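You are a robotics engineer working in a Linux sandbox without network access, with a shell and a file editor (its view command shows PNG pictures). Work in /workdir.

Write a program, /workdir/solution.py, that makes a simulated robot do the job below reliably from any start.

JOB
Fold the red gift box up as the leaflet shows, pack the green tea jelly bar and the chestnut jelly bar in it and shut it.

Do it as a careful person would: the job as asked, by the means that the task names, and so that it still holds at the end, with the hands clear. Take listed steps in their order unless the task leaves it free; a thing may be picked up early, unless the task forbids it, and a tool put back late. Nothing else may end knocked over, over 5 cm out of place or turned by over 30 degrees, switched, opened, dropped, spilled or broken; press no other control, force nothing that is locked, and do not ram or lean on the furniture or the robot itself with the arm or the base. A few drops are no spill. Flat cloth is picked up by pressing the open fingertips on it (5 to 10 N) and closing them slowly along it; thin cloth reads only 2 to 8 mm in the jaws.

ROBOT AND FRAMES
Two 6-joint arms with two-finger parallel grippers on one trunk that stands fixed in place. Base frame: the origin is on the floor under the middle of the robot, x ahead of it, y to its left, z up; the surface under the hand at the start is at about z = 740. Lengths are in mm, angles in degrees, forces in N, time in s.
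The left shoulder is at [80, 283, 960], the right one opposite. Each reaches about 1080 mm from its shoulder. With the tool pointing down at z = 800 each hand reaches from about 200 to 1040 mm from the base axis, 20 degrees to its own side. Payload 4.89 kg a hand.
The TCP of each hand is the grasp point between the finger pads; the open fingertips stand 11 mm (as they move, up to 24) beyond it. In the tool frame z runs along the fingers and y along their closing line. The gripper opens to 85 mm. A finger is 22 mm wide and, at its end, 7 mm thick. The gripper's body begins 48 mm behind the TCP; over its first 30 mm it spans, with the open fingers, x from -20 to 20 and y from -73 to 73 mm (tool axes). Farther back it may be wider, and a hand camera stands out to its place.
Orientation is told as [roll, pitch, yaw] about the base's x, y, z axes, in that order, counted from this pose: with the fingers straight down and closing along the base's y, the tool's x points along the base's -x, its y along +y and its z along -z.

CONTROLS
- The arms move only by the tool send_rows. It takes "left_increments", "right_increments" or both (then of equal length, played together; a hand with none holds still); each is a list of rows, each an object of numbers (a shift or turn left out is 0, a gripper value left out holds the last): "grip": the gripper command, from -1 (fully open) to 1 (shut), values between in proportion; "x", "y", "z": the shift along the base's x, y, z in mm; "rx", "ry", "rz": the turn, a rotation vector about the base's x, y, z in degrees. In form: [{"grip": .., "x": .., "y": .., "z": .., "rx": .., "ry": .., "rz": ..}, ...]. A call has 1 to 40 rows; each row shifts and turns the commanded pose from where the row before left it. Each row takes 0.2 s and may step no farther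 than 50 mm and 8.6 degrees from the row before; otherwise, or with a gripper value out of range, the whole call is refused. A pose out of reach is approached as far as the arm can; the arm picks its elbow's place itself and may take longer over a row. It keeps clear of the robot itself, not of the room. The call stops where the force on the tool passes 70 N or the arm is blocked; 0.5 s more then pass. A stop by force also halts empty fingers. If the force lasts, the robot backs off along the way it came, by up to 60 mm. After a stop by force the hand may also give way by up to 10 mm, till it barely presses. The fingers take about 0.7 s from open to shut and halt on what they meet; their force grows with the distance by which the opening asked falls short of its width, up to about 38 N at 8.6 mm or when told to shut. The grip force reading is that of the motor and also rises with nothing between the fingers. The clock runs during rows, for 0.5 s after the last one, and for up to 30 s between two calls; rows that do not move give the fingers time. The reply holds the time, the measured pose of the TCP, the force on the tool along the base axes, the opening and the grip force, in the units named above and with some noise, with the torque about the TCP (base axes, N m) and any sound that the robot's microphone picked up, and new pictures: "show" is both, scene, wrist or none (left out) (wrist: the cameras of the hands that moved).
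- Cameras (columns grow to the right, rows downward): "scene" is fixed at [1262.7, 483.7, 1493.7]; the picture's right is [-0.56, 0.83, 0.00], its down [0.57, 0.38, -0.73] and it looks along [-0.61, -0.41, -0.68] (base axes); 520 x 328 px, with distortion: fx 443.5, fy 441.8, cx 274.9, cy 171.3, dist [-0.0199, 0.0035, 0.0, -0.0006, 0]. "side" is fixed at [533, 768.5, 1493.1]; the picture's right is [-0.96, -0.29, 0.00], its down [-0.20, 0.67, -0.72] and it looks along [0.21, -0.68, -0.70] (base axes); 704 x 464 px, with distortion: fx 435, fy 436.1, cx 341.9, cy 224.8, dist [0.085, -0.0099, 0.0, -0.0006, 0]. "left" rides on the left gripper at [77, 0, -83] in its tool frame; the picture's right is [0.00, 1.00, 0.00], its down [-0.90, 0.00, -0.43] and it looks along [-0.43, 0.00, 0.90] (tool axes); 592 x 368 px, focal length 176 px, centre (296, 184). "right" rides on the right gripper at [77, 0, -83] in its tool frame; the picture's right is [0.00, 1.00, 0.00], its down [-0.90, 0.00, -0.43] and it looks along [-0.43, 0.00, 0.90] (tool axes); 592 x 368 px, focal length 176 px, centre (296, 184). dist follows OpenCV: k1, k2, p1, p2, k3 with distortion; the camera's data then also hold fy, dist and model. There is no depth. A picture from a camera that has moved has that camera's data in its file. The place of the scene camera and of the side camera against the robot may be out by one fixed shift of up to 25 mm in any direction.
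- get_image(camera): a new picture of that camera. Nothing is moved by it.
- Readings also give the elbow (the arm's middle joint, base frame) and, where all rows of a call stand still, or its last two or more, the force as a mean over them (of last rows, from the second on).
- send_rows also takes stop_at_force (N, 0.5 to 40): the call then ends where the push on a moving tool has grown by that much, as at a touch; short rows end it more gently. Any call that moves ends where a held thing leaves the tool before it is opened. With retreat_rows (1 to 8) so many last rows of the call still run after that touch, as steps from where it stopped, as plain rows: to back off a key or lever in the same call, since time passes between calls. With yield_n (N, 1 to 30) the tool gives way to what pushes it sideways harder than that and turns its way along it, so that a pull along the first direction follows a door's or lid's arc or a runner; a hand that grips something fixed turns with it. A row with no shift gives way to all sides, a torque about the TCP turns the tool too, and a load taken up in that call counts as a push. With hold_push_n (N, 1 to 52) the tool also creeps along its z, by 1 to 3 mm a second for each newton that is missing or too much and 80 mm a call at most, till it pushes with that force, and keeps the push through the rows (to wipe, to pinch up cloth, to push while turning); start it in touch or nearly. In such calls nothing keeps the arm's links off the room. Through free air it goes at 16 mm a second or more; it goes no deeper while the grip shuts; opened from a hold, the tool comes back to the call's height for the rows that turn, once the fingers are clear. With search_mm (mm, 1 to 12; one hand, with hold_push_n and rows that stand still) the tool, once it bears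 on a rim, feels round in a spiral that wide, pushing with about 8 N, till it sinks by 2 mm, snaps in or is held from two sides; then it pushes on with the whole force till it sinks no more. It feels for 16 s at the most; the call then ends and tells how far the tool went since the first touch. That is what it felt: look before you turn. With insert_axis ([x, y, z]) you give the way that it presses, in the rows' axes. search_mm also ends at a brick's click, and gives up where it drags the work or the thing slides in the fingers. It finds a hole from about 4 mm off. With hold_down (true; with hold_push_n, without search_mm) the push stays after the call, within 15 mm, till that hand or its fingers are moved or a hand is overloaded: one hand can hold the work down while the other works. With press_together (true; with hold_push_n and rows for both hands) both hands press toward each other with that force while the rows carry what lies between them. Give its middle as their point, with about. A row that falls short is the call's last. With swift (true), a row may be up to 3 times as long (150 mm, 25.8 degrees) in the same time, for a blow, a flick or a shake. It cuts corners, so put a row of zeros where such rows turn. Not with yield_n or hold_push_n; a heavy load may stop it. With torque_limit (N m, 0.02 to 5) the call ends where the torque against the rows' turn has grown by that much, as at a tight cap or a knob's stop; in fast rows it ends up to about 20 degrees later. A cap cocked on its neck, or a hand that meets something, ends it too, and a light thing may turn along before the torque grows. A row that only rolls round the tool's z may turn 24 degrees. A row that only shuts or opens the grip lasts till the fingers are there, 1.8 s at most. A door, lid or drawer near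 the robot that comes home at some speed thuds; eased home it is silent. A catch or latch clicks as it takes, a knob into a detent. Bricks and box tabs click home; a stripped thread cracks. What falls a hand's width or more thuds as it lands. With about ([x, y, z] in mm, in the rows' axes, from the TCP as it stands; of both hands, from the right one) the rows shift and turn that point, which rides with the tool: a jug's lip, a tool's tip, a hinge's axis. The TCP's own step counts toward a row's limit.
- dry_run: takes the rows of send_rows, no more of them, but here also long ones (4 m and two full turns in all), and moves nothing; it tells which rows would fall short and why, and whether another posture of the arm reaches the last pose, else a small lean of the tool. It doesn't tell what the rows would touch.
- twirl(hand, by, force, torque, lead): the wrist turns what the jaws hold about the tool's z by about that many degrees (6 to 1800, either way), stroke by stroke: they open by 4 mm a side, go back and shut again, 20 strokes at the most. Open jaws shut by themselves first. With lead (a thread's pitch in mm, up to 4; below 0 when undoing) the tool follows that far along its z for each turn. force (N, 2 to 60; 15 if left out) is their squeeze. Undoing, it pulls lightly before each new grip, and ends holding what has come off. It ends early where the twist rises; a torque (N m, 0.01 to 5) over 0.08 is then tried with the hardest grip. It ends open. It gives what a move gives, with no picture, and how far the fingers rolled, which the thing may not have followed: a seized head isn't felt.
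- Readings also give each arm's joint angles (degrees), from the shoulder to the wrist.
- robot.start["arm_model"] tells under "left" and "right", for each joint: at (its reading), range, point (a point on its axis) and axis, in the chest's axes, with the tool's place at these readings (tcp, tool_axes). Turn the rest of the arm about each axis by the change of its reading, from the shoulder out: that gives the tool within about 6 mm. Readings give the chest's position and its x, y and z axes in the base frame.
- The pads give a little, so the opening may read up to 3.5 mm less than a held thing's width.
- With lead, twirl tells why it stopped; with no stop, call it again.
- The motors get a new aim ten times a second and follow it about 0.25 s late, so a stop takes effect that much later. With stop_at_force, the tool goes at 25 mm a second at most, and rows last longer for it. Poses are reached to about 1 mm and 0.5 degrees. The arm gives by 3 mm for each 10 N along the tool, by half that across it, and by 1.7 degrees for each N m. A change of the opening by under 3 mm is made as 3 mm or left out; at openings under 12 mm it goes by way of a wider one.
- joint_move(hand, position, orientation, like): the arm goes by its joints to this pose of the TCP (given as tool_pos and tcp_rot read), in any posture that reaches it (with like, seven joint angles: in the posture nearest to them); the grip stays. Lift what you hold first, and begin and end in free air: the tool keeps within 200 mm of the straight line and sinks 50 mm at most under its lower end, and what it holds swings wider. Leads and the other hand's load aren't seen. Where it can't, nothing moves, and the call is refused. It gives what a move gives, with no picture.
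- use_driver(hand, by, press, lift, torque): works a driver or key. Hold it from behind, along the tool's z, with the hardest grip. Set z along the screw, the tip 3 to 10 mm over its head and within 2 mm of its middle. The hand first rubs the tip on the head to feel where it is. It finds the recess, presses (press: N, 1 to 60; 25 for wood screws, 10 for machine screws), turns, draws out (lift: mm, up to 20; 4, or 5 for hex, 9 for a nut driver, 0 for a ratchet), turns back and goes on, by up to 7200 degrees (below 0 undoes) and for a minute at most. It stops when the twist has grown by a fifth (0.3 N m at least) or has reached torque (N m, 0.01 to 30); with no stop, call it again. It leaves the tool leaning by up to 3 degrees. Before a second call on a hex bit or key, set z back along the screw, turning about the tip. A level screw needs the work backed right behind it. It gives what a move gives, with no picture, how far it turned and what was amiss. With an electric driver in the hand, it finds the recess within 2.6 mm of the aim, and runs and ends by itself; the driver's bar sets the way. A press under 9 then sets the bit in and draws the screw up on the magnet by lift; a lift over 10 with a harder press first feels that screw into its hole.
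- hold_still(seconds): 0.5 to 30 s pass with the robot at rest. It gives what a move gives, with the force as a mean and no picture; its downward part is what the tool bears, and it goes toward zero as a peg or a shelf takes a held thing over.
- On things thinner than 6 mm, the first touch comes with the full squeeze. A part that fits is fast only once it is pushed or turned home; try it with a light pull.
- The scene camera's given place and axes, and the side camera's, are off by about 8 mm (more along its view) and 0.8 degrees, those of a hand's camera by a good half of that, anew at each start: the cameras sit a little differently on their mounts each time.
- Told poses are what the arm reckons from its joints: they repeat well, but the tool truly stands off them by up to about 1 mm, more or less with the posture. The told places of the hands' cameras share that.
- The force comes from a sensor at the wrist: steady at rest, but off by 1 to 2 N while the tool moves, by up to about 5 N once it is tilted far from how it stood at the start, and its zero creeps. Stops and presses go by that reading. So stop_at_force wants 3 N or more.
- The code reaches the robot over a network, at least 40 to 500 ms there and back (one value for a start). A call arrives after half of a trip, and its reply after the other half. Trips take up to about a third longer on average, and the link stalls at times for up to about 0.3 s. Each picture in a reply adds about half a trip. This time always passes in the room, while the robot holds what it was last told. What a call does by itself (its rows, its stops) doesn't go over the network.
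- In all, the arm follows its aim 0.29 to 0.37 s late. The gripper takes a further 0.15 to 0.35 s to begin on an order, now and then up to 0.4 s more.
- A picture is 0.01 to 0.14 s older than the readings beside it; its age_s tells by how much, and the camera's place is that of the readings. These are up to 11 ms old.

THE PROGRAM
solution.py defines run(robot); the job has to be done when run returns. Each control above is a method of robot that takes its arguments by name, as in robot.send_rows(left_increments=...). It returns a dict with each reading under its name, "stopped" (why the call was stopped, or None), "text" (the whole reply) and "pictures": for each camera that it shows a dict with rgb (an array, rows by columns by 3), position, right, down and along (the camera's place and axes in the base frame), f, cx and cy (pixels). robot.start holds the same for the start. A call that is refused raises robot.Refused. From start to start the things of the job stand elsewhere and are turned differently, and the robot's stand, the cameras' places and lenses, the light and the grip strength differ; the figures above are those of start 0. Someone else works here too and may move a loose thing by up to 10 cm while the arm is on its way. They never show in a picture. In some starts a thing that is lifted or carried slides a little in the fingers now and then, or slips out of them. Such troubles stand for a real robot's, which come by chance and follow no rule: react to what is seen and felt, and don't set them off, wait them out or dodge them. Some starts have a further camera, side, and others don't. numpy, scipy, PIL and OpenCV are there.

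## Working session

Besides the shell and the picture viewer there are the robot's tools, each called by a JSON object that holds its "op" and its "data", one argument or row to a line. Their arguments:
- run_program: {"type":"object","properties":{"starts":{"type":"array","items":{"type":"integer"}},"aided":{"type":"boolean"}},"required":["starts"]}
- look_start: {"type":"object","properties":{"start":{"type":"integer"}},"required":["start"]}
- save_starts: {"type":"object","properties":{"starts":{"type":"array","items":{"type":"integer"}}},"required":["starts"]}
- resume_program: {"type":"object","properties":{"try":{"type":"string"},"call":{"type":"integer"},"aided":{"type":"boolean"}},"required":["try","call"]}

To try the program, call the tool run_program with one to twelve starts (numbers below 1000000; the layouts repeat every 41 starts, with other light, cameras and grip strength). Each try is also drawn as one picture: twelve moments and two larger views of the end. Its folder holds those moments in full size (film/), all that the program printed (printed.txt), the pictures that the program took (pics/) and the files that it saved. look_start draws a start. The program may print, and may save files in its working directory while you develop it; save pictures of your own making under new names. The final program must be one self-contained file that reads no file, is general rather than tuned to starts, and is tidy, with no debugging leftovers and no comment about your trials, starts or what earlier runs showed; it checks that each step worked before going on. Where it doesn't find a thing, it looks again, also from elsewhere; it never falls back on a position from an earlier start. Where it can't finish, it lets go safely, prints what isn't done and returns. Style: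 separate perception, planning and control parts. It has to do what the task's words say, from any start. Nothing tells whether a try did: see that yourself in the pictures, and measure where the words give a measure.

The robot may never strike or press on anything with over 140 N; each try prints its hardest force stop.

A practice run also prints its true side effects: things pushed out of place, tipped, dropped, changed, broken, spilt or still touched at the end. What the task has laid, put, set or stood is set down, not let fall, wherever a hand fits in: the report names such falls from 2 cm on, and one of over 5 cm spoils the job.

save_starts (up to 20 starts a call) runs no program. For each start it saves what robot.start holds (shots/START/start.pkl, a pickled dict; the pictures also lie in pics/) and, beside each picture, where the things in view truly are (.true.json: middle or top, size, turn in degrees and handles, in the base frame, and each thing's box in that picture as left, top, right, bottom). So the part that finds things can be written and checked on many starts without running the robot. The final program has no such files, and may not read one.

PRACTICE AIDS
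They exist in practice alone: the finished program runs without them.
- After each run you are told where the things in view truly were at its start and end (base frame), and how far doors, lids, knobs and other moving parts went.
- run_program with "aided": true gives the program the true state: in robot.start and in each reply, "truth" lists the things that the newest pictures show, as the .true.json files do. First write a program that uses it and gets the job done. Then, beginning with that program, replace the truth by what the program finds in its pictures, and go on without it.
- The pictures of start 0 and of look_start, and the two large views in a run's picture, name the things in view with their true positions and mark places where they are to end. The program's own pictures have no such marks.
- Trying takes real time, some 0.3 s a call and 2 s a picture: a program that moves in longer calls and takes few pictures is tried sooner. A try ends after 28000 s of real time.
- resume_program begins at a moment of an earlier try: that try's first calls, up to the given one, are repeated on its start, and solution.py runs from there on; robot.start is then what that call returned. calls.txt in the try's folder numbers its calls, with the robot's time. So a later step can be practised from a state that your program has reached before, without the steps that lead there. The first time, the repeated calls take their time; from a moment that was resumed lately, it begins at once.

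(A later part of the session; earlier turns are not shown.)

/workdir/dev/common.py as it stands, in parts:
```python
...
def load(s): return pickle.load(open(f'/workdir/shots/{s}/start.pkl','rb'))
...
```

View /workdir/dev/m1.png

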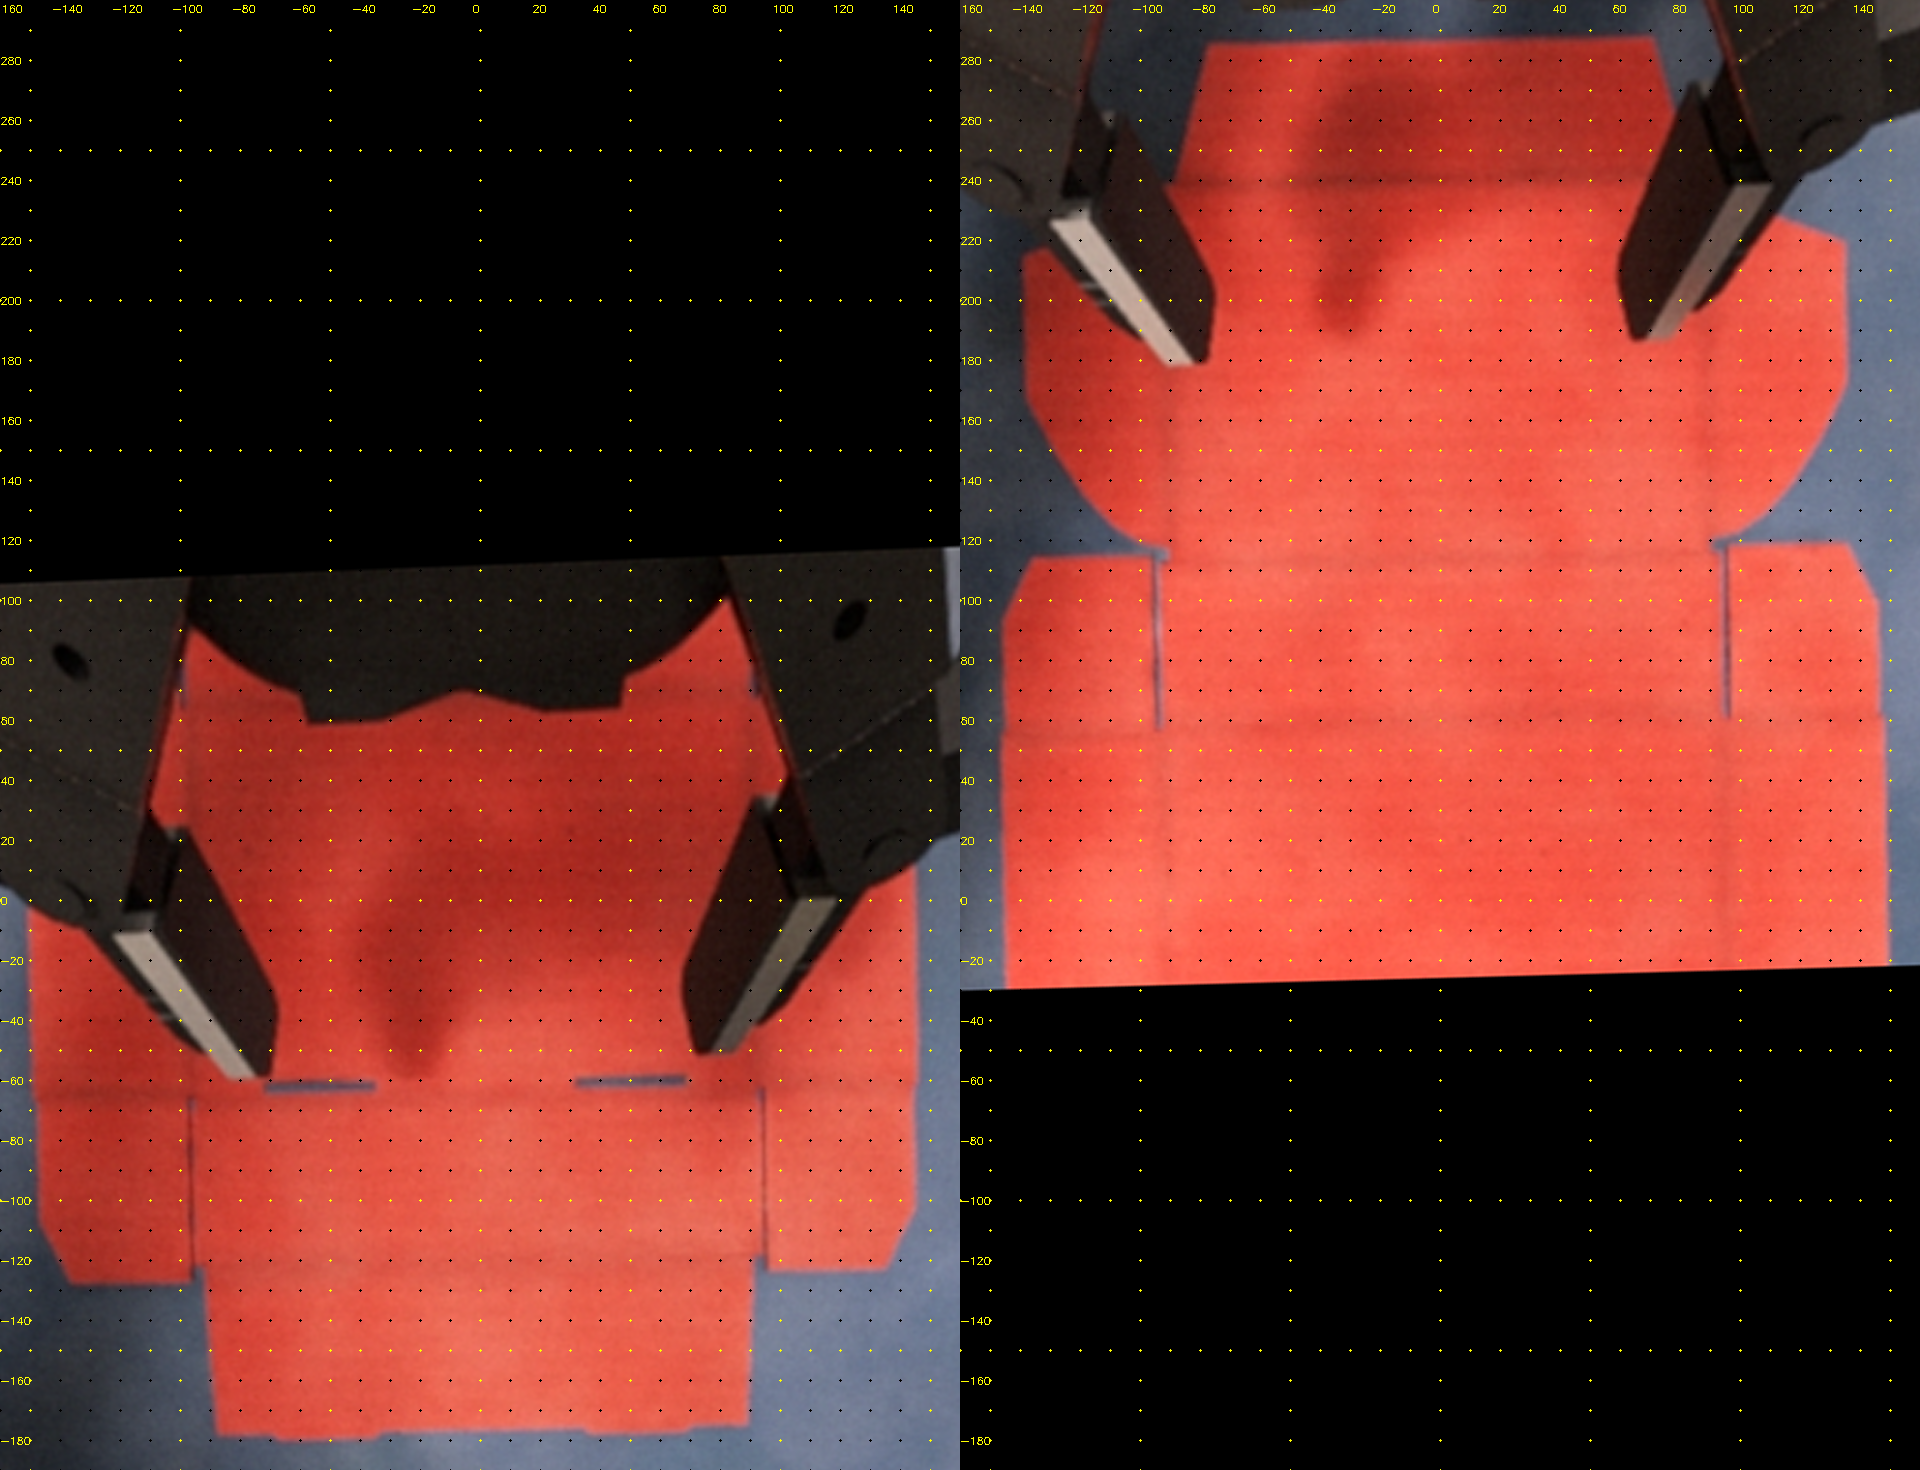

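```bash
cd /workdir; cat > dev/lib0.py <<'E'
import numpy as np, cv2, pickle
from scipy.spatial.transform import Rotation as Rot
np.set_printoptions(suppress=True,precision=1,linewidth=200)
R0=np.diag([-1.,1.,-1.])
def rot(axis,deg):
    a=np.asarray(axis,float); return Rot.from_rotvec(a/np.linalg.norm(a)*np.radians(deg)).as_matrix()
def Rx(d): return rot([1,0,0],d)
def Ry(d): return rot([0,1,0],d)
def Rz(d): return rot([0,0,1],d)
def V(*a): return np.array(a,float)
SH={'left front ear':'LF','right front ear':'RF','left back ear':'LB','right back ear':'RB','left side':'LS','right side':'RS','front wall':'FW','wall top':'WT','inner wall':'IW','back wall':'BW','lid':'LID','lid flap':'FL','left lid wing':'LW','right lid wing':'RW'}
class Bot:
    def __init__(s,robot):
        s.r=robot; s.last=robot.start; s.cmd={h:s.pose(h) for h in ('left','right')}; s.T={}; s.take(robot.start)
    def take(s,r):
        t=r.get('truth') or []
        if isinstance(t,dict): t=t.get('things',[])
        for x in t: s.T[x['name']]=x
        return t
    def pose(s,h):
        return np.array(s.last[h+'_tool_pos'],float), Rot.from_euler('xyz',s.last[h+'_tcp_rot'],degrees=True).as_matrix()@R0
    def rows(s,h,wps,v=40,w=8,grip=None):
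        p,R=s.cmd[h]; out=[]
        for q,Q in wps:
            q=np.array(q,float); rv=Rot.from_matrix(Q@R.T).as_rotvec(degrees=True)
            n=int(max(1,np.ceil(np.linalg.norm(q-p)/v),np.ceil(np.linalg.norm(rv)/w)))
            for i in range(n):
                d=(q-p)/n; r=rv/n
                row=dict(x=d[0],y=d[1],z=d[2],rx=r[0],ry=r[1],rz=r[2])
                if grip is not None: row['grip']=grip
                out.append({k:float(x) for k,x in row.items()})
            p,R=q,Q
        s.cmd[h]=(p,R); return out
    def go(s,h,*wps,v=40,w=8,grip=None,still=0,**kw):
        rows=s.rows(h,wps,v,w,grip)+[{'x':0.}]*still
        for i in range(0,len(rows),40):
            s.last=s.r.send_rows(**{h+'_increments':rows[i:i+40]},**kw)
            if s.last['stopped']:
                print('STOP',s.last['stopped']); s.cmd[h]=s.pose(h); break
        s.report(h)
        return s.last
    def by(s,h,d,**kw):
        p,R=s.cmd[h]; return s.go(h,(p+np.array(d),R),**kw)
    def report(s,h):
        p,R=s.pose(h)
        snd=[l for l in s.last['text'].split('\n') if 'sound' in l or 'short' in l or 'hear' in l]
        print(h[0],p,'err',p-s.cmd[h][0],'F',s.last[h+'_wrist_force'],'gap',s.last[h+'_finger_gap'],*snd)
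    def pic(s,c,name=None):
        r=s.r.get_image(camera=c); p=r['pictures'][c]
        t=s.take(r)
        print('   ',c,' '.join(f"{SH[x['name'][13:]]}={x['now']:.0f}" for x in t if 'now' in x),[(x['centre'],x['yaw'],x['tilt']) for x in t if x['name']=='red gift box'])
        if name: pickle.dump((p,s.last['text']),open(name+'.pkl','wb'))
        return p
E
cat dev/lib0.py > solution.py; cat >> solution.py <<'E'
def run(robot):
    b=Bot(robot)
    c=V(569,-59,740); B=Rz(-91.8)
    W=lambda x,y,z: c+B@V(x,y,z)
    Rr=Rz(-1.8)@Rx(20)@R0; Rl=Rz(-1.8)@R0
    print(Rr[:,2])
    b.go('right',(W(50,0,60)-Rr[:,2]*24,Rr),grip=1)
    b.go('right',(W(50,0,10)-Rr[:,2]*24,Rr))
    b.by('right',(0,0,-15),v=2,stop_at_force=4)
    print(b.last['text'])
    b.by('right',(0,0,-3),still=3)
    b.go('left',(W(-143-7-8,0,60)-Rl[:,2]*24,Rl),grip=1)
    b.by('left',(0,0,-50))
    b.by('left',(0,0,-15),v=2,stop_at_force=3)
    b.by('left',(0,0,0),still=3)
    f=b.last['left_wrist_force'][2]
    b.by('left',(0,0,f*0.3+0.2),still=3)
    b.pic('side')
    for i in range(12):
        b.by('left',(0,-1,0),still=3)
        if b.last['left_wrist_force'][1]>4: break
    for th in (4,8,12,16,20,30,40):
        t0=np.radians(prev if th>4 else 0); t1=np.radians(th); prev=th
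        b.by('left',(0,52*(np.cos(t1)-np.cos(t0)),52*(np.sin(t1)-np.sin(t0))),v=2,still=3)
        b.pic('side')
    b.by('left',(0,30,0))
    b.pic('side')
E
```

```text
(no output)
```

{"op": "run_program", "data": {
  "starts": [8],
  "aided": true
}}

```text
start 8: the program ran to its end; ended at 52 s after 38 calls; force stops 0; side effects: gift box is still touched; picture: runs/005_start8/film.png
truly, at the start (base frame, mm): red gift box middle [569.0, -59.0, 741.0], turned -92.0 degrees; green tea jelly bar middle [668.0, 280.0, 751.0], turned -47.0 degrees; red gift box inside top [570.0, -59.0, 742.0], turned -92.0 degrees; chestnut jelly bar middle [671.0, -312.0, 751.0], turned 141.0 degrees; red gift box right back ear middle [655.0, -179.0, 741.0], turned to 0.0 degrees (shut 90.0, open 0.0); red gift box right side middle [565.0, -176.0, 741.0], turned to -0.0 degrees (shut 90.0, open 0.0); red gift box left side middle [572.0, 58.0, 741.0], turned to -0.0 degrees (shut 90.0, open 0.0); red gift box left back ear middle [662.0, 55.0, 741.0], turned to 0.0 degrees (shut 90.0, open 0.0); red gift box right lid wing middle [746.0, -172.0, 741.0], turned to 0.0 degrees (shut 90.0, open 0.0); red gift box left front ear middle [481.0, 60.0, 741.0], turned to -0.0 degrees (shut 90.0, open 0.0); red gift box right front ear middle [474.0, -173.0, 741.0], turned to -0.0 degrees (shut 90.0, open 0.0); red gift box left lid wing middle [753.0, 42.0, 741.0], turned to 0.0 degrees (shut 90.0, open 0.0); red gift box back wall middle [659.0, -62.0, 741.0], turned to -0.0 degrees (shut 90.0, open 0.0); red gift box lid middle [746.0, -65.0, 741.0], turned to 0.0 degrees (shut 90.0, open 0.0); red gift box front wall middle [478.0, -57.0, 741.0],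 turned to -0.0 degrees (shut 90.0, open 0.0); red gift box wall top middle [450.0, -56.0, 741.0], turned to -0.0 degrees (shut 90.0, open 0.0)
truly, at the end (base frame, mm): red gift box middle [569.0, -59.0, 741.0], turned -92.0 degrees; green tea jelly bar middle [668.0, 280.0, 751.0], turned -47.0 degrees; red gift box inside top [570.0, -59.0, 742.0], turned -92.0 degrees; chestnut jelly bar middle [671.0, -312.0, 751.0], turned 141.0 degrees; red gift box right side middle [565.0, -177.0, 741.0], turned to 0.0 degrees (shut 90.0, open 0.0); red gift box left side middle [572.0, 58.0, 741.0], turned to 0.0 degrees (shut 90.0, open 0.0); red gift box back wall middle [659.0, -62.0, 741.0], turned to 0.0 degrees (shut 90.0, open 0.0); red gift box right back ear middle [655.0, -179.0, 741.0], turned to 0.0 degrees (shut 90.0, open 0.0); red gift box front wall middle [478.0, -57.0, 741.0], turned to 0.0 degrees (shut 90.0, open 0.0); red gift box right front ear middle [474.0, -173.0, 741.0], turned to -0.0 degrees (shut 90.0, open 0.0); red gift box left back ear middle [662.0, 54.0, 741.0], turned to 0.0 degrees (shut 90.0, open 0.0); red gift box left front ear middle [481.0, 60.0, 741.0], turned to 0.0 degrees (shut 90.0, open 0.0); red gift box wall top middle [450.0, -56.0, 741.0], turned to -0.0 degrees (shut 90.0, open 0.0); red gift box inner wall middle [422.0, -55.0, 741.0], turned to -0.0 degrees (shut 90.0, open 0.0); red gift box lid middle [746.0, -65.0, 741.0], turned to -0.0 degrees (shut 90.0, open 0.0); red gift box right lid wing middle [746.0, -172.0, 741.0], turned to 0.0 degrees (shut 90.0, open 0.0)
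truly, parts that move: red gift box right back ear turns from 90 (shut) to 0 (open) degrees: 0 at the start, 0 to 0 on the way, 0 at the end; red gift box right side turns from 90 (shut) to 0 (open) degrees: -0 at the start, -0 to -0 on the way, 0 at the end; red gift box left side turns from 90 (shut) to 0 (open) degrees: -0 at the start, -0 to -0 on the way, 0 at the end; red gift box left back ear turns from 90 (shut) to 0 (open) degrees: 0 at the start, 0 to 0 on the way, 0 at the end; red gift box right lid wing turns from 90 (shut) to 0 (open) degrees: 0 at the start, 0 to 0 on the way, 0 at the end; red gift box left front ear turns from 90 (shut) to 0 (open) degrees: -0 at the start, -0 to -0 on the way, 0 at the end; red gift box right front ear turns from 90 (shut) to 0 (open) degrees: -0 at the start, -0 to -0 on the way, -0 at the end; red gift box left lid wing turns from 90 (shut) to 0 (open) degrees: 0 at the start, 0 to 0 on the way, -0 at the end
3.6  99.  763.9] err [0. 0. 0.] F [-0.5, 0.1, 0.2] gap 0.0
l [573.6  99.  763.9] err [ 0.   0.  -0.3] F [-0.4, 0.1, 0.2] gap 0.0
    side LS=0 RS=0 LB=0 LF=-0 BW=0 RB=0 FW=0 RF=0 WT=-0 IW=-0 LID=-0 RW=0 [([569.0, -59.0, 741.0], -92.0, 0)]
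l [573.2  98.1 764.1] err [-0.4  0.1 -0.1] F [-0.1, 0.2, 0.5] gap 0.0
l [573.9  97.4 764.1] err [ 0.3  0.4 -0.1] F [-0.1, 0.6, 0.1] gap 0.0
l [573.6  96.5 764.1] err [ 0.   0.5 -0.1] F [0.0, 0.2, -0.1] gap 0.0
l [573.3  95.7 764.1] err [-0.3  0.7 -0.1] F [0.2, 0.6, 0.3] gap 0.0
l [574.2  94.6 764.2] err [0.6 0.6 0. ] F [-0.1, 0.3, 0.1] gap 0.0
l [573.8  93.5 764.2] err [0.2 0.5 0. ] F [-0.2, 0.5, 0.2] gap 0.0
l [573.5  92.5 764.2] err [-0.1  0.5  0. ] F [0.1, 0.5, 0.3] gap 0.0
l [573.3  91.4 764.2] err [-0.3  0.4  0. ] F [-0.2, 0.3, 0.1] gap 0.0
l [574.2  90.1 764.2] err [0.6 0.1 0. ] F [0.3, 0.6, 0.3] gap 0.0
l [573.8  89.4 764.6] err [0.2 0.4 0.4] F [0.4, 0.6, 0.3] gap 0.0
l [573.7  88.4 765.1] err [0.1 0.4 0.9] F [0.5, 1.7, 2.2] gap 0.0
l [573.6  87.9 765.3] err [0.  0.9 1.1] F [0.2, 2.1, 3.3] gap 0.0
l [573.6  87.6 767.7] err [ 0.   0.7 -0.1] F [-0.4, 0.1, 0.0] gap 0.0
    side LS=-0 RS=0 LB=0 LF=0 BW=0 RB=0 FW=0 RF=-0 WT=-0 IW=-0 LW=-0 LID=-0 [([569.0, -59.0, 741.0], -92.0, 0)]
l [574.   86.5 771.3] err [ 0.4  0.  -0.1] F [-0.2, -0.4, 0.1] gap 0.0
    side LS=-0 RS=0 LB=0 LF=0 BW=0 RB=0 FW=0 RF=-0 WT=-0 IW=-0 LW=-0 LID=-0 [([569.0, -59.0, 741.0], -92.0, 0)]
l [573.9  86.1 775.1] err [0.3 0.2 0.1] F [0.2, -0.3, -0.2] gap 0.0
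    side LS=0 RS=0 LB=0 LF=0 BW=0 RB=0 FW=0 RF=-0 WT=-0 IW=-0 LW=-0 LID=-0 [([569.0, -59.0, 741.0], -92.0, 0)]
l [573.8  85.5 778.7] err [0.2 0.5 0.2] F [-0.3, 0.2, -0.5] gap 0.0
    side LS=0 RS=0 LB=0 LF=0 BW=0 RB=0 FW=0 RF=-0 WT=-0 IW=-0 LW=-0 LID=-0 [([569.0, -59.0, 741.0], -92.0, 0)]
l [573.5  84.5 781.6] err [-0.1  0.6 -0.3] F [0.0, 0.2, -0.2] gap 0.0
    side LS=0 RS=0 LB=0 LF=0 BW=0 RB=0 FW=0 RF=-0 WT=-0 IW=-0 LID=-0 LW=-0 [([569.0, -59.0, 741.0], -92.0, 0)]
l [573.3  80.7 789.4] err [-0.3  0.7 -0.8] F [0.0, 0.0, -0.1] gap 0.0
    side LS=0 RS=0 LB=0 LF=0 BW=0 RB=0 FW=0 RF=-0 WT=-0 IW=-0 LID=-0 RW=0 [([569.0, -59.0, 741.0], -92.0, 0)]
l [573.9  74.4 797.4] err [ 0.3 -0.4 -0.2] F [-0.2, 0.3, 0.0] gap 0.0
    side LS=0 RS=0 LB=0 LF=0 BW=0 RB=0 FW=0 RF=-0 WT=-0 IW=-0 LID=-0 RW=0 [([569.0, -59.0, 741.0], -92.0, 0)]
l [573.4 104.9 797.3] err [-0.2  0.1 -0.3] F [-0.5, -0.1, 0.2] gap 0.0
    side RS=0 LS=0 BW=0 RB=0 FW=0 RF=-0 LB=0 LF=0 WT=-0 IW=-0 LID=-0 RW=0 [([569.0, -59.0, 741.0], -92.0, 0)]
```

```bash
cd /workdir/runs/005_start8; head -36 printed.txt | cut -c1-250; ls pics | head -20
```

```text
[ 0.   0.3 -0.9]
r [ 566.4 -116.9  822.4] err [-0.8  0.3 -0.2] F [-0.3, -0.6, 0.2] gap 0.0
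r [ 567.  -116.9  773. ] err [-0.2  0.3  0.4] F [-0.5, -0.1, 0.3] gap 0.0
STOP stopped in row 7 (right hand): the force on the tool changed by as much as was asked; the commanded pose now lies on the row's line, as far along as the tool got
r [ 567.1 -116.9  765.5] err [0. 0. 0.] F [0.2, 0.1, 1.4] gap 0.0
clock: 5.7
left_tool_pos: [609.7, 257.4, 1038.6]
left_tcp_rot: [0.0, 0.0, 0.0]
left_wrist_force: [0.1, 0.4, -0.5]
left_moment: [-0.06, 0.01, 0.0]
left_finger_gap: 85.3
left_grip_force: 0.1
left_joint angles: [2.9, 10.5, 0.0, 93.9, 104.3, 90.0, 2.9]
left_elbow: [137.1, 409.1, 1378.1]
right_tool_pos: [567.1, -116.9, 765.5]
right_tcp_rot: [20.0, 0.0, -2.0]
right_wrist_force: [0.2, 0.1, 1.4]
right_moment: [0.04, -0.03, 0.06]
right_finger_gap: 0.0
right_grip_force: 17.3
right_joint angles: [9.5, 32.4, 0.0, 115.8, 152.3, 70.5, 12.2]
right_elbow: [282.9, -375.1, 1319.1]
right joints allow a turn about the tool's z of: [160.0, -180.0]
chest position: [0.1, 0.0, 960.1]
chest axes: [[1.0, 0.0, 0.0], [0.0, 1.0, 0.0], [0.0, 0.0, 1.0]]
stopped in row 7 (right hand): the force on the tool changed by as much as was asked; the commanded pose now lies on the row's line, as far along as the tool got
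r [ 567.2 -116.8  764.9] err [0.1 0.1 2.4] F [-1.3, -0.4, 6.3] gap 0.0
l [573.5  99.2 823.8] err [-0.5  0.3 -0.2] F [0.2, 0.4, 0.2] gap 0.0
l [573.4  99.1 773.5] err [-0.6  0.2 -0.5] F [0.0, 0.2, 0.6] gap 0.0
STOP stopped in row 8 (left hand): the force on the tool changed by as much as was asked; the commanded pose now lies on the row's line, as far along as the tool got
l [573.6  99.  763.9] err [0. 0. 0.] F [0.2, -0.1, 1.0] gap 0.0
l [573.6  99.  763.9] err [0. 0. 0.] F [-0.5, 0.1, 0.2] gap 0.0
l [573.6  99.  763.9] err [ 0.   0.  -0.3] F [-0.4, 0.1, 0.2] gap 0.0
    side LS=0 RS=0 LB=0 LF=-0 BW=0 RB=0 FW=0 RF=0 WT=-0 IW=-0 LID=-0 RW=0 [([569.0, -59.0, 741.0], -92.0, 0)]
l [573.2  98.1 764.1] err [-0.4  0.1 -0.1] F [-0.1, 0.2, 0.5] gap 0.0
l [573.9  97.4 764.1] err [ 0.3  0.4 -0.1] F [-0.1, 0.6, 0.1] gap 0.0
000_left.json
000_left.png
000_right.json
000_right.png
000_scene.json
000_scene.png
000_side.json
000_side.png
013_side.json
013_side.png
030_side.json
030_side.png
033_side.json
033_side.png
035_side.json
035_side.png
037_side.json
037_side.png
040_side.json
040_side.png
```

View /workdir/runs/005_start8/film.png

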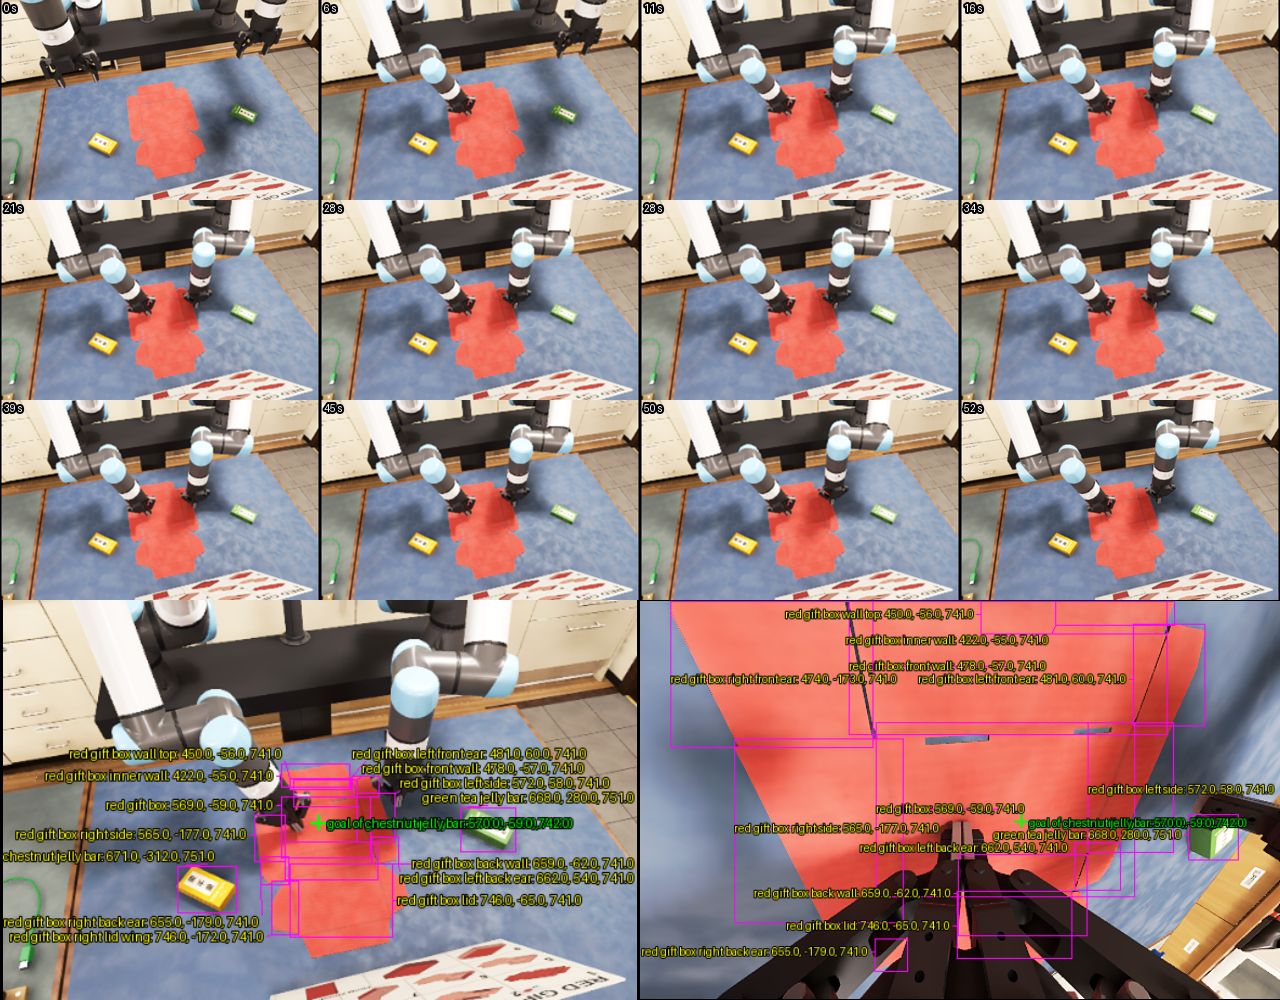

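```bash
cd /workdir; cat >> dev/lib0.py <<'E'
def frame(z,y):
    z=np.array(z,float); z/=np.linalg.norm(z); y=np.array(y,float); y=y-z*(y@z); y/=np.linalg.norm(y)
    return np.stack([np.cross(y,z),y,z],1)
E
sed -i 's/    def report(s,h):/    quiet=False\n    def report(s,h):\n        if s.quiet: return/; s/print(.STOP.,s.last\[.stopped.\]);/s.quiet or print("STOP",s.last["stopped"][:70]);/' dev/lib0.py
cat dev/lib0.py > solution.py; cat >> solution.py <<'E'
def run(robot):
    b=Bot(robot); b.quiet=True
    c=V(569,-59,740); B=Rz(-91.8)
    W=lambda x,y,z: c+B@V(x,y,z)
    Rr=Rz(-1.8)@Rx(30)@R0
    b.go('right',(W(70,0,60)-Rr[:,2]*24,Rr),grip=1)
    b.go('right',(W(70,0,10)-Rr[:,2]*24,Rr))
    b.by('right',(0,0,-15),v=2,stop_at_force=4)
    b.by('right',(0,0,-6),still=3)
    def trial(name,R,grip,pt,press):
        # pt: tool point that should meet the edge
        b.by('left',(0,0,40))
        b.go('left',(W(-143-6,0,50)-R@pt,R),grip=grip,still=3)
        b.by('left',(0,0,-42))
        b.by('left',(0,0,-15),v=2,stop_at_force=3)
        b.by('left',(0,0,-press),still=3)
        p,Rm=b.pose('left'); print(name,'touch pt',p+Rm@pt,b.last['left_wrist_force'])
        log=[]
        for i in range(10):
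            b.by('left',(0,-1.2,0),still=2)
            p,Rm=b.pose('left'); q=p+Rm@pt; F=b.last['left_wrist_force']
            log.append(f'{q[1]:.1f},{q[2]:.1f}:{F[1]},{F[2]}')
            if F[1]>5+press*1.5: break
        print('  ',' '.join(log))
        b.pic('left',name)
        p,R_=b.cmd['left']
        b.go('left',*[(p+V(0,52*(np.cos(t)-1),52*np.sin(t)),R_) for t in np.radians([3,6,9,12,15,18,21,24])],still=2)
        print('  F',b.last['left_wrist_force'])
        b.pic('side')
        b.by('left',(0,30,0))
        b.pic('side')
        if b.T['red gift box left side']['now']>3: raise SystemExit
    try:
        trial('pad',Rz(-1.8)@Rx(-8)@R0,-1,V(0,42.5,11),1)
        trial('padB',Rz(-1.8)@Rx(-25)@R0,-1,V(0,42.5,11),1)
        trial('narrow',Rz(88.2)@R0,1,V(11,0,24),1)
        trial('outer',Rz(-1.8)@R0,1,V(0,-7,24),2)
    except SystemExit: pass
E
```

```text
(no output)
```

{"op": "run_program", "data": {
  "starts": [8],
  "aided": true
}}

```text
start 8: the program ran to its end; ended at 117 s after 84 calls; force stops 0; side effects: gift box is still touched; picture: runs/006_start8/film.png
truly, at the start (base frame, mm): red gift box middle [569.0, -59.0, 741.0], turned -92.0 degrees; green tea jelly bar middle [668.0, 280.0, 751.0], turned -47.0 degrees; red gift box inside top [570.0, -59.0, 742.0], turned -92.0 degrees; chestnut jelly bar middle [671.0, -312.0, 751.0], turned 141.0 degrees; red gift box right back ear middle [655.0, -179.0, 741.0], turned to 0.0 degrees (shut 90.0, open 0.0); red gift box right side middle [565.0, -176.0, 741.0], turned to -0.0 degrees (shut 90.0, open 0.0); red gift box left side middle [572.0, 58.0, 741.0], turned to -0.0 degrees (shut 90.0, open 0.0); red gift box left back ear middle [662.0, 55.0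, 741.0], turned to 0.0 degrees (shut 90.0, open 0.0); red gift box right lid wing middle [746.0, -172.0, 741.0], turned to 0.0 degrees (shut 90.0, open 0.0); red gift box left front ear middle [481.0, 60.0, 741.0], turned to -0.0 degrees (shut 90.0, open 0.0); red gift box right front ear middle [474.0, -173.0, 741.0], turned to -0.0 degrees (shut 90.0, open 0.0); red gift box left lid wing middle [753.0, 42.0, 741.0], turned to 0.0 degrees (shut 90.0, open 0.0); red gift box back wall middle [659.0, -62.0, 741.0], turned to -0.0 degrees (shut 90.0, open 0.0); red gift box lid middle [746.0, -65.0, 741.0], turned to 0.0 degrees (shut 90.0, open 0.0); red gift box front wall middle [478.0, -57.0, 741.0], turned to -0.0 degrees (shut 90.0, open 0.0); red gift box wall top middle [450.0, -56.0, 741.0], turned to -0.0 degrees (shut 90.0, open 0.0)
truly, at the end (base frame, mm): red gift box middle [569.0, -65.0, 741.0], turned -91.0 degrees; green tea jelly bar middle [668.0, 280.0, 751.0], turned -47.0 degrees; red gift box inside top [570.0, -65.0, 742.0], turned -91.0 degrees; chestnut jelly bar middle [671.0, -312.0, 751.0], turned 141.0 degrees; red gift box right side middle [566.0, -182.0, 741.0], turned to 0.0 degrees (shut 90.0, open 0.0); red gift box left side middle [572.0, 52.0, 741.0], turned to 0.3 degrees (shut 90.0, open 0.0); red gift box right front ear middle [475.0, -180.0, 741.0], turned to -0.0 degrees (shut 90.0, open 0.0); red gift box right back ear middle [656.0, -184.0, 741.0], turned to 0.0 degrees (shut 90.0, open 0.0); red gift box left back ear middle [662.0, 50.0, 741.0], turned to 0.1 degrees (shut 90.0, open 0.0); red gift box left front ear middle [480.0, 54.0, 741.0], turned to 0.0 degrees (shut 90.0, open 0.0); red gift box front wall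 middle [478.0, -63.0, 741.0], turned to 0.0 degrees (shut 90.0, open 0.0); red gift box back wall middle [660.0, -67.0, 741.0], turned to 0.0 degrees (shut 90.0, open 0.0); red gift box wall top middle [450.0, -62.0, 741.0], turned to -0.0 degrees (shut 90.0, open 0.0); red gift box inner wall middle [422.0, -62.0, 741.0], turned to 0.0 degrees (shut 90.0, open 0.0); red gift box right lid wing middle [748.0, -176.0, 741.0], turned to 0.0 degrees (shut 90.0, open 0.0); red gift box lid middle [747.0, -69.0, 741.0], turned to -0.0 degrees (shut 90.0, open 0.0)
truly, parts that move: red gift box right back ear turns from 90 (shut) to 0 (open) degrees: 0 at the start, 0 to 0.1 on the way, 0 at the end; red gift box right side turns from 90 (shut) to 0 (open) degrees: -0 at the start, -0 to 0.1 on the way, 0 at the end; red gift box left side turns from 90 (shut) to 0 (open) degrees: -0 at the start, -0.1 to 0.3 on the way, 0.3 at the end; red gift box left back ear turns from 90 (shut) to 0 (open) degrees: 0 at the start, 0 to 0.1 on the way, 0.1 at the end; red gift box right lid wing turns from 90 (shut) to 0 (open) degrees: 0 at the start, 0 to 0 on the way, 0 at the end; red gift box left front ear turns from 90 (shut) to 0 (open) degrees: -0 at the start, -0 to 0.1 on the way, 0 at the end; red gift box right front ear turns from 90 (shut) to 0 (open) degrees: -0 at the start, -0 to -0 on the way, -0 at the end; red gift box left lid wing turns from 90 (shut) to 0 (open) degrees: 0 at the start, 0 to 0 on the way, 0 at the end
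pad touch pt [573.6  89.7 740.4] [0.3, -0.2, 2.8]
   89.3,740.3:1.7,3.6 88.2,740.5:1.9,3.4 87.9,740.5:2.0,3.9 86.0,740.5:2.3,3.5 84.9,740.3:2.3,3.2 83.5,740.6:2.2,3.7 82.8,740.5:2.1,3.8 81.9,741.3:3.8,5.3 80.7,741.5:3.7,5.7 79.5,741.7:4.0,5.6
    left LS=-0 RS=0 LB=0 LF=0 RB=0 RF=-0 FW=0 BW=0 WT=-0 IW=-0 LW=-0 RW=0 [([569.0, -59.0, 741.0], -92.0, 0)]
  F [-0.1, 0.8, -0.4]
    side RS=0 LS=-0 LB=0 RB=0 RF=-0 LF=0 FW=0 BW=0 WT=-0 IW=-0 LW=-0 RW=0 [([569.0, -59.0, 741.0], -92.0, 0)]
    side LS=-0 RS=0 LB=0 LF=0 RB=0 RF=-0 FW=0 BW=0 WT=-0 IW=-0 RW=0 LW=-0 [([569.0, -59.0, 741.0], -92.0, 0)]
padB touch pt [574.3  90.5 741.9] [0.0, 0.1, 2.4]
   90.2,742.1:1.7,2.9 89.0,742.1:1.6,3.7 87.9,741.9:2.0,3.2 87.0,742.0:1.7,3.2 85.7,742.0:2.2,2.8 83.7,742.2:1.8,2.8 82.3,742.0:2.2,2.5 82.0,742.0:2.5,3.2 80.4,742.4:2.3,3.8 79.2,742.6:2.5,3.8
    left LS=-0 RS=0 LB=0 LF=0 RB=0 RF=-0 FW=0 BW=0 WT=-0 IW=-0 LW=-0 RW=0 [([569.0, -61.0, 741.0], -92.0, 0)]
  F [-0.1, 0.6, -0.7]
    side RS=0 LS=-0 RB=0 RF=-0 LB=0 LF=0 FW=0 BW=0 WT=-0 IW=-0 RW=0 LW=-0 [([569.0, -61.0, 741.0], -92.0, 0)]
    side RS=0 LS=-0 RB=0 RF=-0 LB=0 LF=0 FW=0 BW=0 WT=-0 IW=-0 RW=0 LW=-0 [([569.0, -61.0, 741.0], -92.0, 0)]
narrow touch pt [573.9  90.4 739.9] [-0.3, 0.0, 2.9]
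   90.0,739.9:1.7,3.0 88.2,739.9:2.3,2.8 87.2,740.0:2.4,2.9 85.8,739.8:1.8,3.4 84.8,739.9:1.9,2.7 83.7,739.9:1.9,2.7 81.8,739.9:0.5,2.9 81.1,740.0:2.1,2.6 79.5,740.0:2.2,3.0 78.7,739.9:2.6,2.6
    left LS=-0 RS=0 LB=0 RF=0 RB=0 LF=0 FW=0 BW=0 WT=-0 IW=-0 RW=0 LW=-0 [([569.0, -64.0, 741.0], -91.0, 0)]
  F [0.0, 0.0, -0.2]
    side RS=0 LS=0 RF=0 RB=0 LB=0 LF=0 FW=0 BW=0 WT=-0 IW=-0 RW=0 LW=-0 [([569.0, -65.0, 741.0], -91.0, 0)]
    side RS=0 LS=0 RF=0 RB=0 LB=0 LF=0 FW=0 BW=0 WT=-0 IW=-0 RW=0 LID=-0 [([569.0, -65.0, 741.0], -91.0, 0)]
outer touch pt [573.9  89.5 740. ] [-1.3, 1.2, 5.2]
   89.1,740.0:3.3,5.7 88.0,739.8:2.7,5.0 86.5,739.9:3.0,5.2 85.0,740.0:2.7,4.7 84.3,739.8:2.9,4.9 82.7,739.9:3.1,4.6 81.8,739.9:2.6,4.9 80.3,739.9:2.9,4.9 79.5,740.1:3.1,4.7 77.9,739.8:3.2,5.3
    left LS=0 RS=0 LB=0 RF=-0 LF=0 RB=0 FW=0 BW=0 WT=-0 IW=-0 LW=0 RW=0 [([569.0, -65.0, 741.0], -91.0, 0)]
  F [-0.4, 0.2, -0.1]
    side RS=0 LS=0 LB=0 RF=-0 RB=0 LF=0 FW=0 BW=0 WT=-0 IW=-0 RW=0 LW=0 [([569.0, -65.0, 741.0], -91.0, 0)]
    side RS=0 LS=0 RF=-0 RB=0 LB=0 LF=0 FW=0 BW=0 WT=-0 IW=0 RW=0 LID=-0 [([569.0, -65.0, 741.0], -91.0, 0)]
```

```bash
cd /workdir/runs/006_start8; python3 -c "
import pickle,numpy as np,cv2
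from PIL import Image
ims=[]
for k in ('pad','padB','narrow','outer'):
    p,t=pickle.load(open(k+'.pkl','rb')); print([l for l in t.split('\n') if l.startswith('right') and ('pos' in l or 'wrist' in l)])
    ims.append(cv2.resize(p['rgb'][130:310,196:476],None,fx=3,fy=3,interpolation=cv2.INTER_CUBIC))
Image.fromarray(np.vstack([np.hstack(ims[i*2:i*2+2]) for i in range(2)])).save('/workdir/dev/m2.png')
"
```

```text
['right_tool_pos: [566.1, -141.8, 764.5]', 'right_wrist_force: [-0.8, -1.0, 3.2]']
['right_tool_pos: [566.0, -141.9, 764.7]', 'right_wrist_force: [-0.5, -0.7, 1.1]']
['right_tool_pos: [566.0, -141.8, 764.8]', 'right_wrist_force: [-0.1, -0.6, 0.3]']
['right_tool_pos: [566.0, -141.8, 764.8]', 'right_wrist_force: [-0.2, -0.6, -0.1]']
```

View /workdir/dev/m2.png

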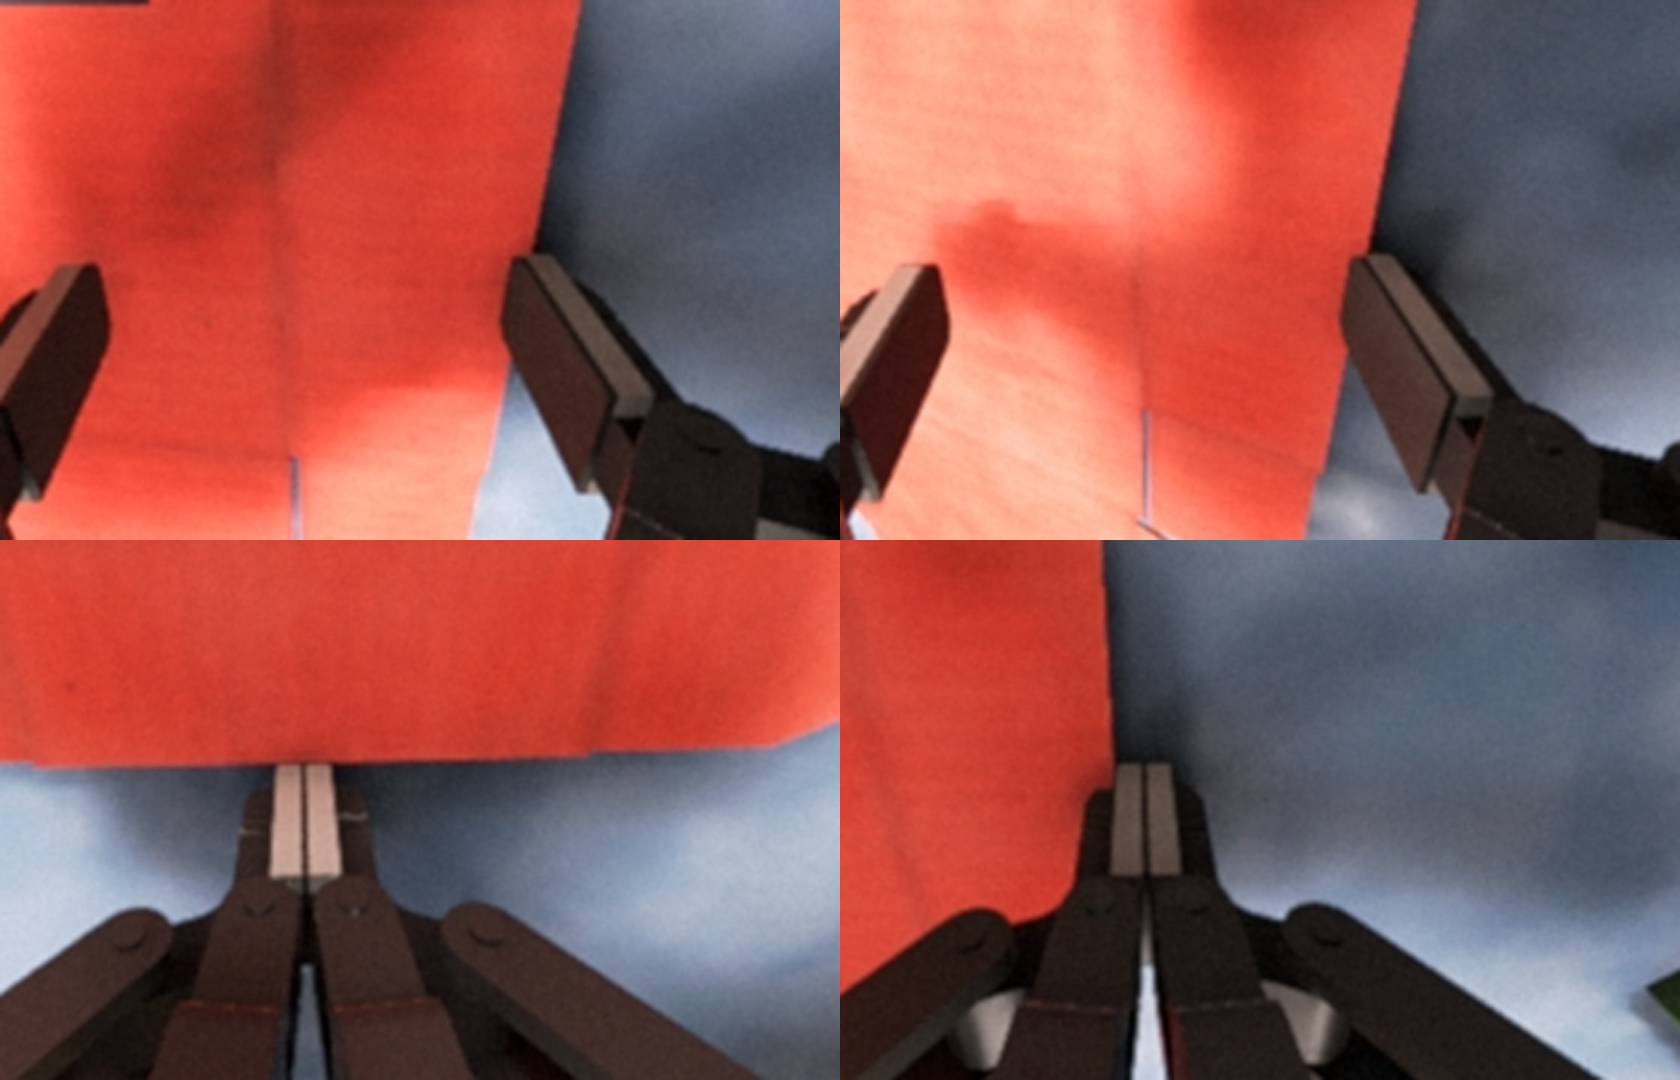

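```bash
cd /workdir; cat dev/lib0.py > solution.py; cat >> solution.py <<'E'
def run(robot):
    b=Bot(robot); b.quiet=True
    c=V(569,-59,740); B=Rz(-91.8)
    W=lambda x,y,z: c+B@V(x,y,z)
    Rr=Rz(-1.8)@Rx(20)@R0
    b.go('right',(W(70,0,60)-Rr[:,2]*24,Rr),grip=1)
    b.go('right',(W(70,0,10)-Rr[:,2]*24,Rr))
    b.by('right',(0,0,-15),v=2,stop_at_force=4)
    b.by('right',(0,0,0),still=5,hold_push_n=20,hold_down=True,insert_axis=[0,0,-1])
    print(b.last['text'][-400:],b.last['right_wrist_force'],b.last['right_tool_pos'])
    def trial(name,R,grip,pt,press):
        # pt: tool point that should meet the edge
        b.by('left',(0,0,40))
        b.go('left',(W(-143-3,0,50)-R@pt,R),grip=grip,still=3)
        b.by('left',(0,0,-42))
        b.by('left',(0,0,-15),v=2,stop_at_force=3)
        b.by('left',(0,0,-press),still=3)
        p,Rm=b.pose('left'); print(name,'touch pt',p+Rm@pt,b.last['left_wrist_force'])
        log=[]
        for i in range(10):
            b.by('left',(0,-1.2,0),still=2)
            p,Rm=b.pose('left'); q=p+Rm@pt; F=b.last['left_wrist_force']
            log.append(f'{q[1]:.1f},{q[2]:.1f}:{F[1]},{F[2]}')
            if F[1]>6+press*1.5: break
        print('  ',' '.join(log),'R',b.last['right_wrist_force'])
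        p,R_=b.cmd['left']
        b.go('left',*[(p+V(0,52*(np.cos(t)-1),52*np.sin(t)),R_) for t in np.radians([2,4,6,9,12,15,18,21,24])],still=2)
        print('  F',b.last['left_wrist_force'])
        b.pic('side')
        b.by('left',(0,30,0))
        if b.T['red gift box left side']['now']>3: 
            b.pic('side')
    trial('outer',Rz(-1.8)@R0,1,V(0,-7,24),1)
    trial('narrow',Rz(88.2)@R0,1,V(11,0,24),1)
    trial('pad',Rz(-1.8)@Rx(-4)@R0,-1,V(0,42.5,11),1)
E
```

```text
(no output)
```

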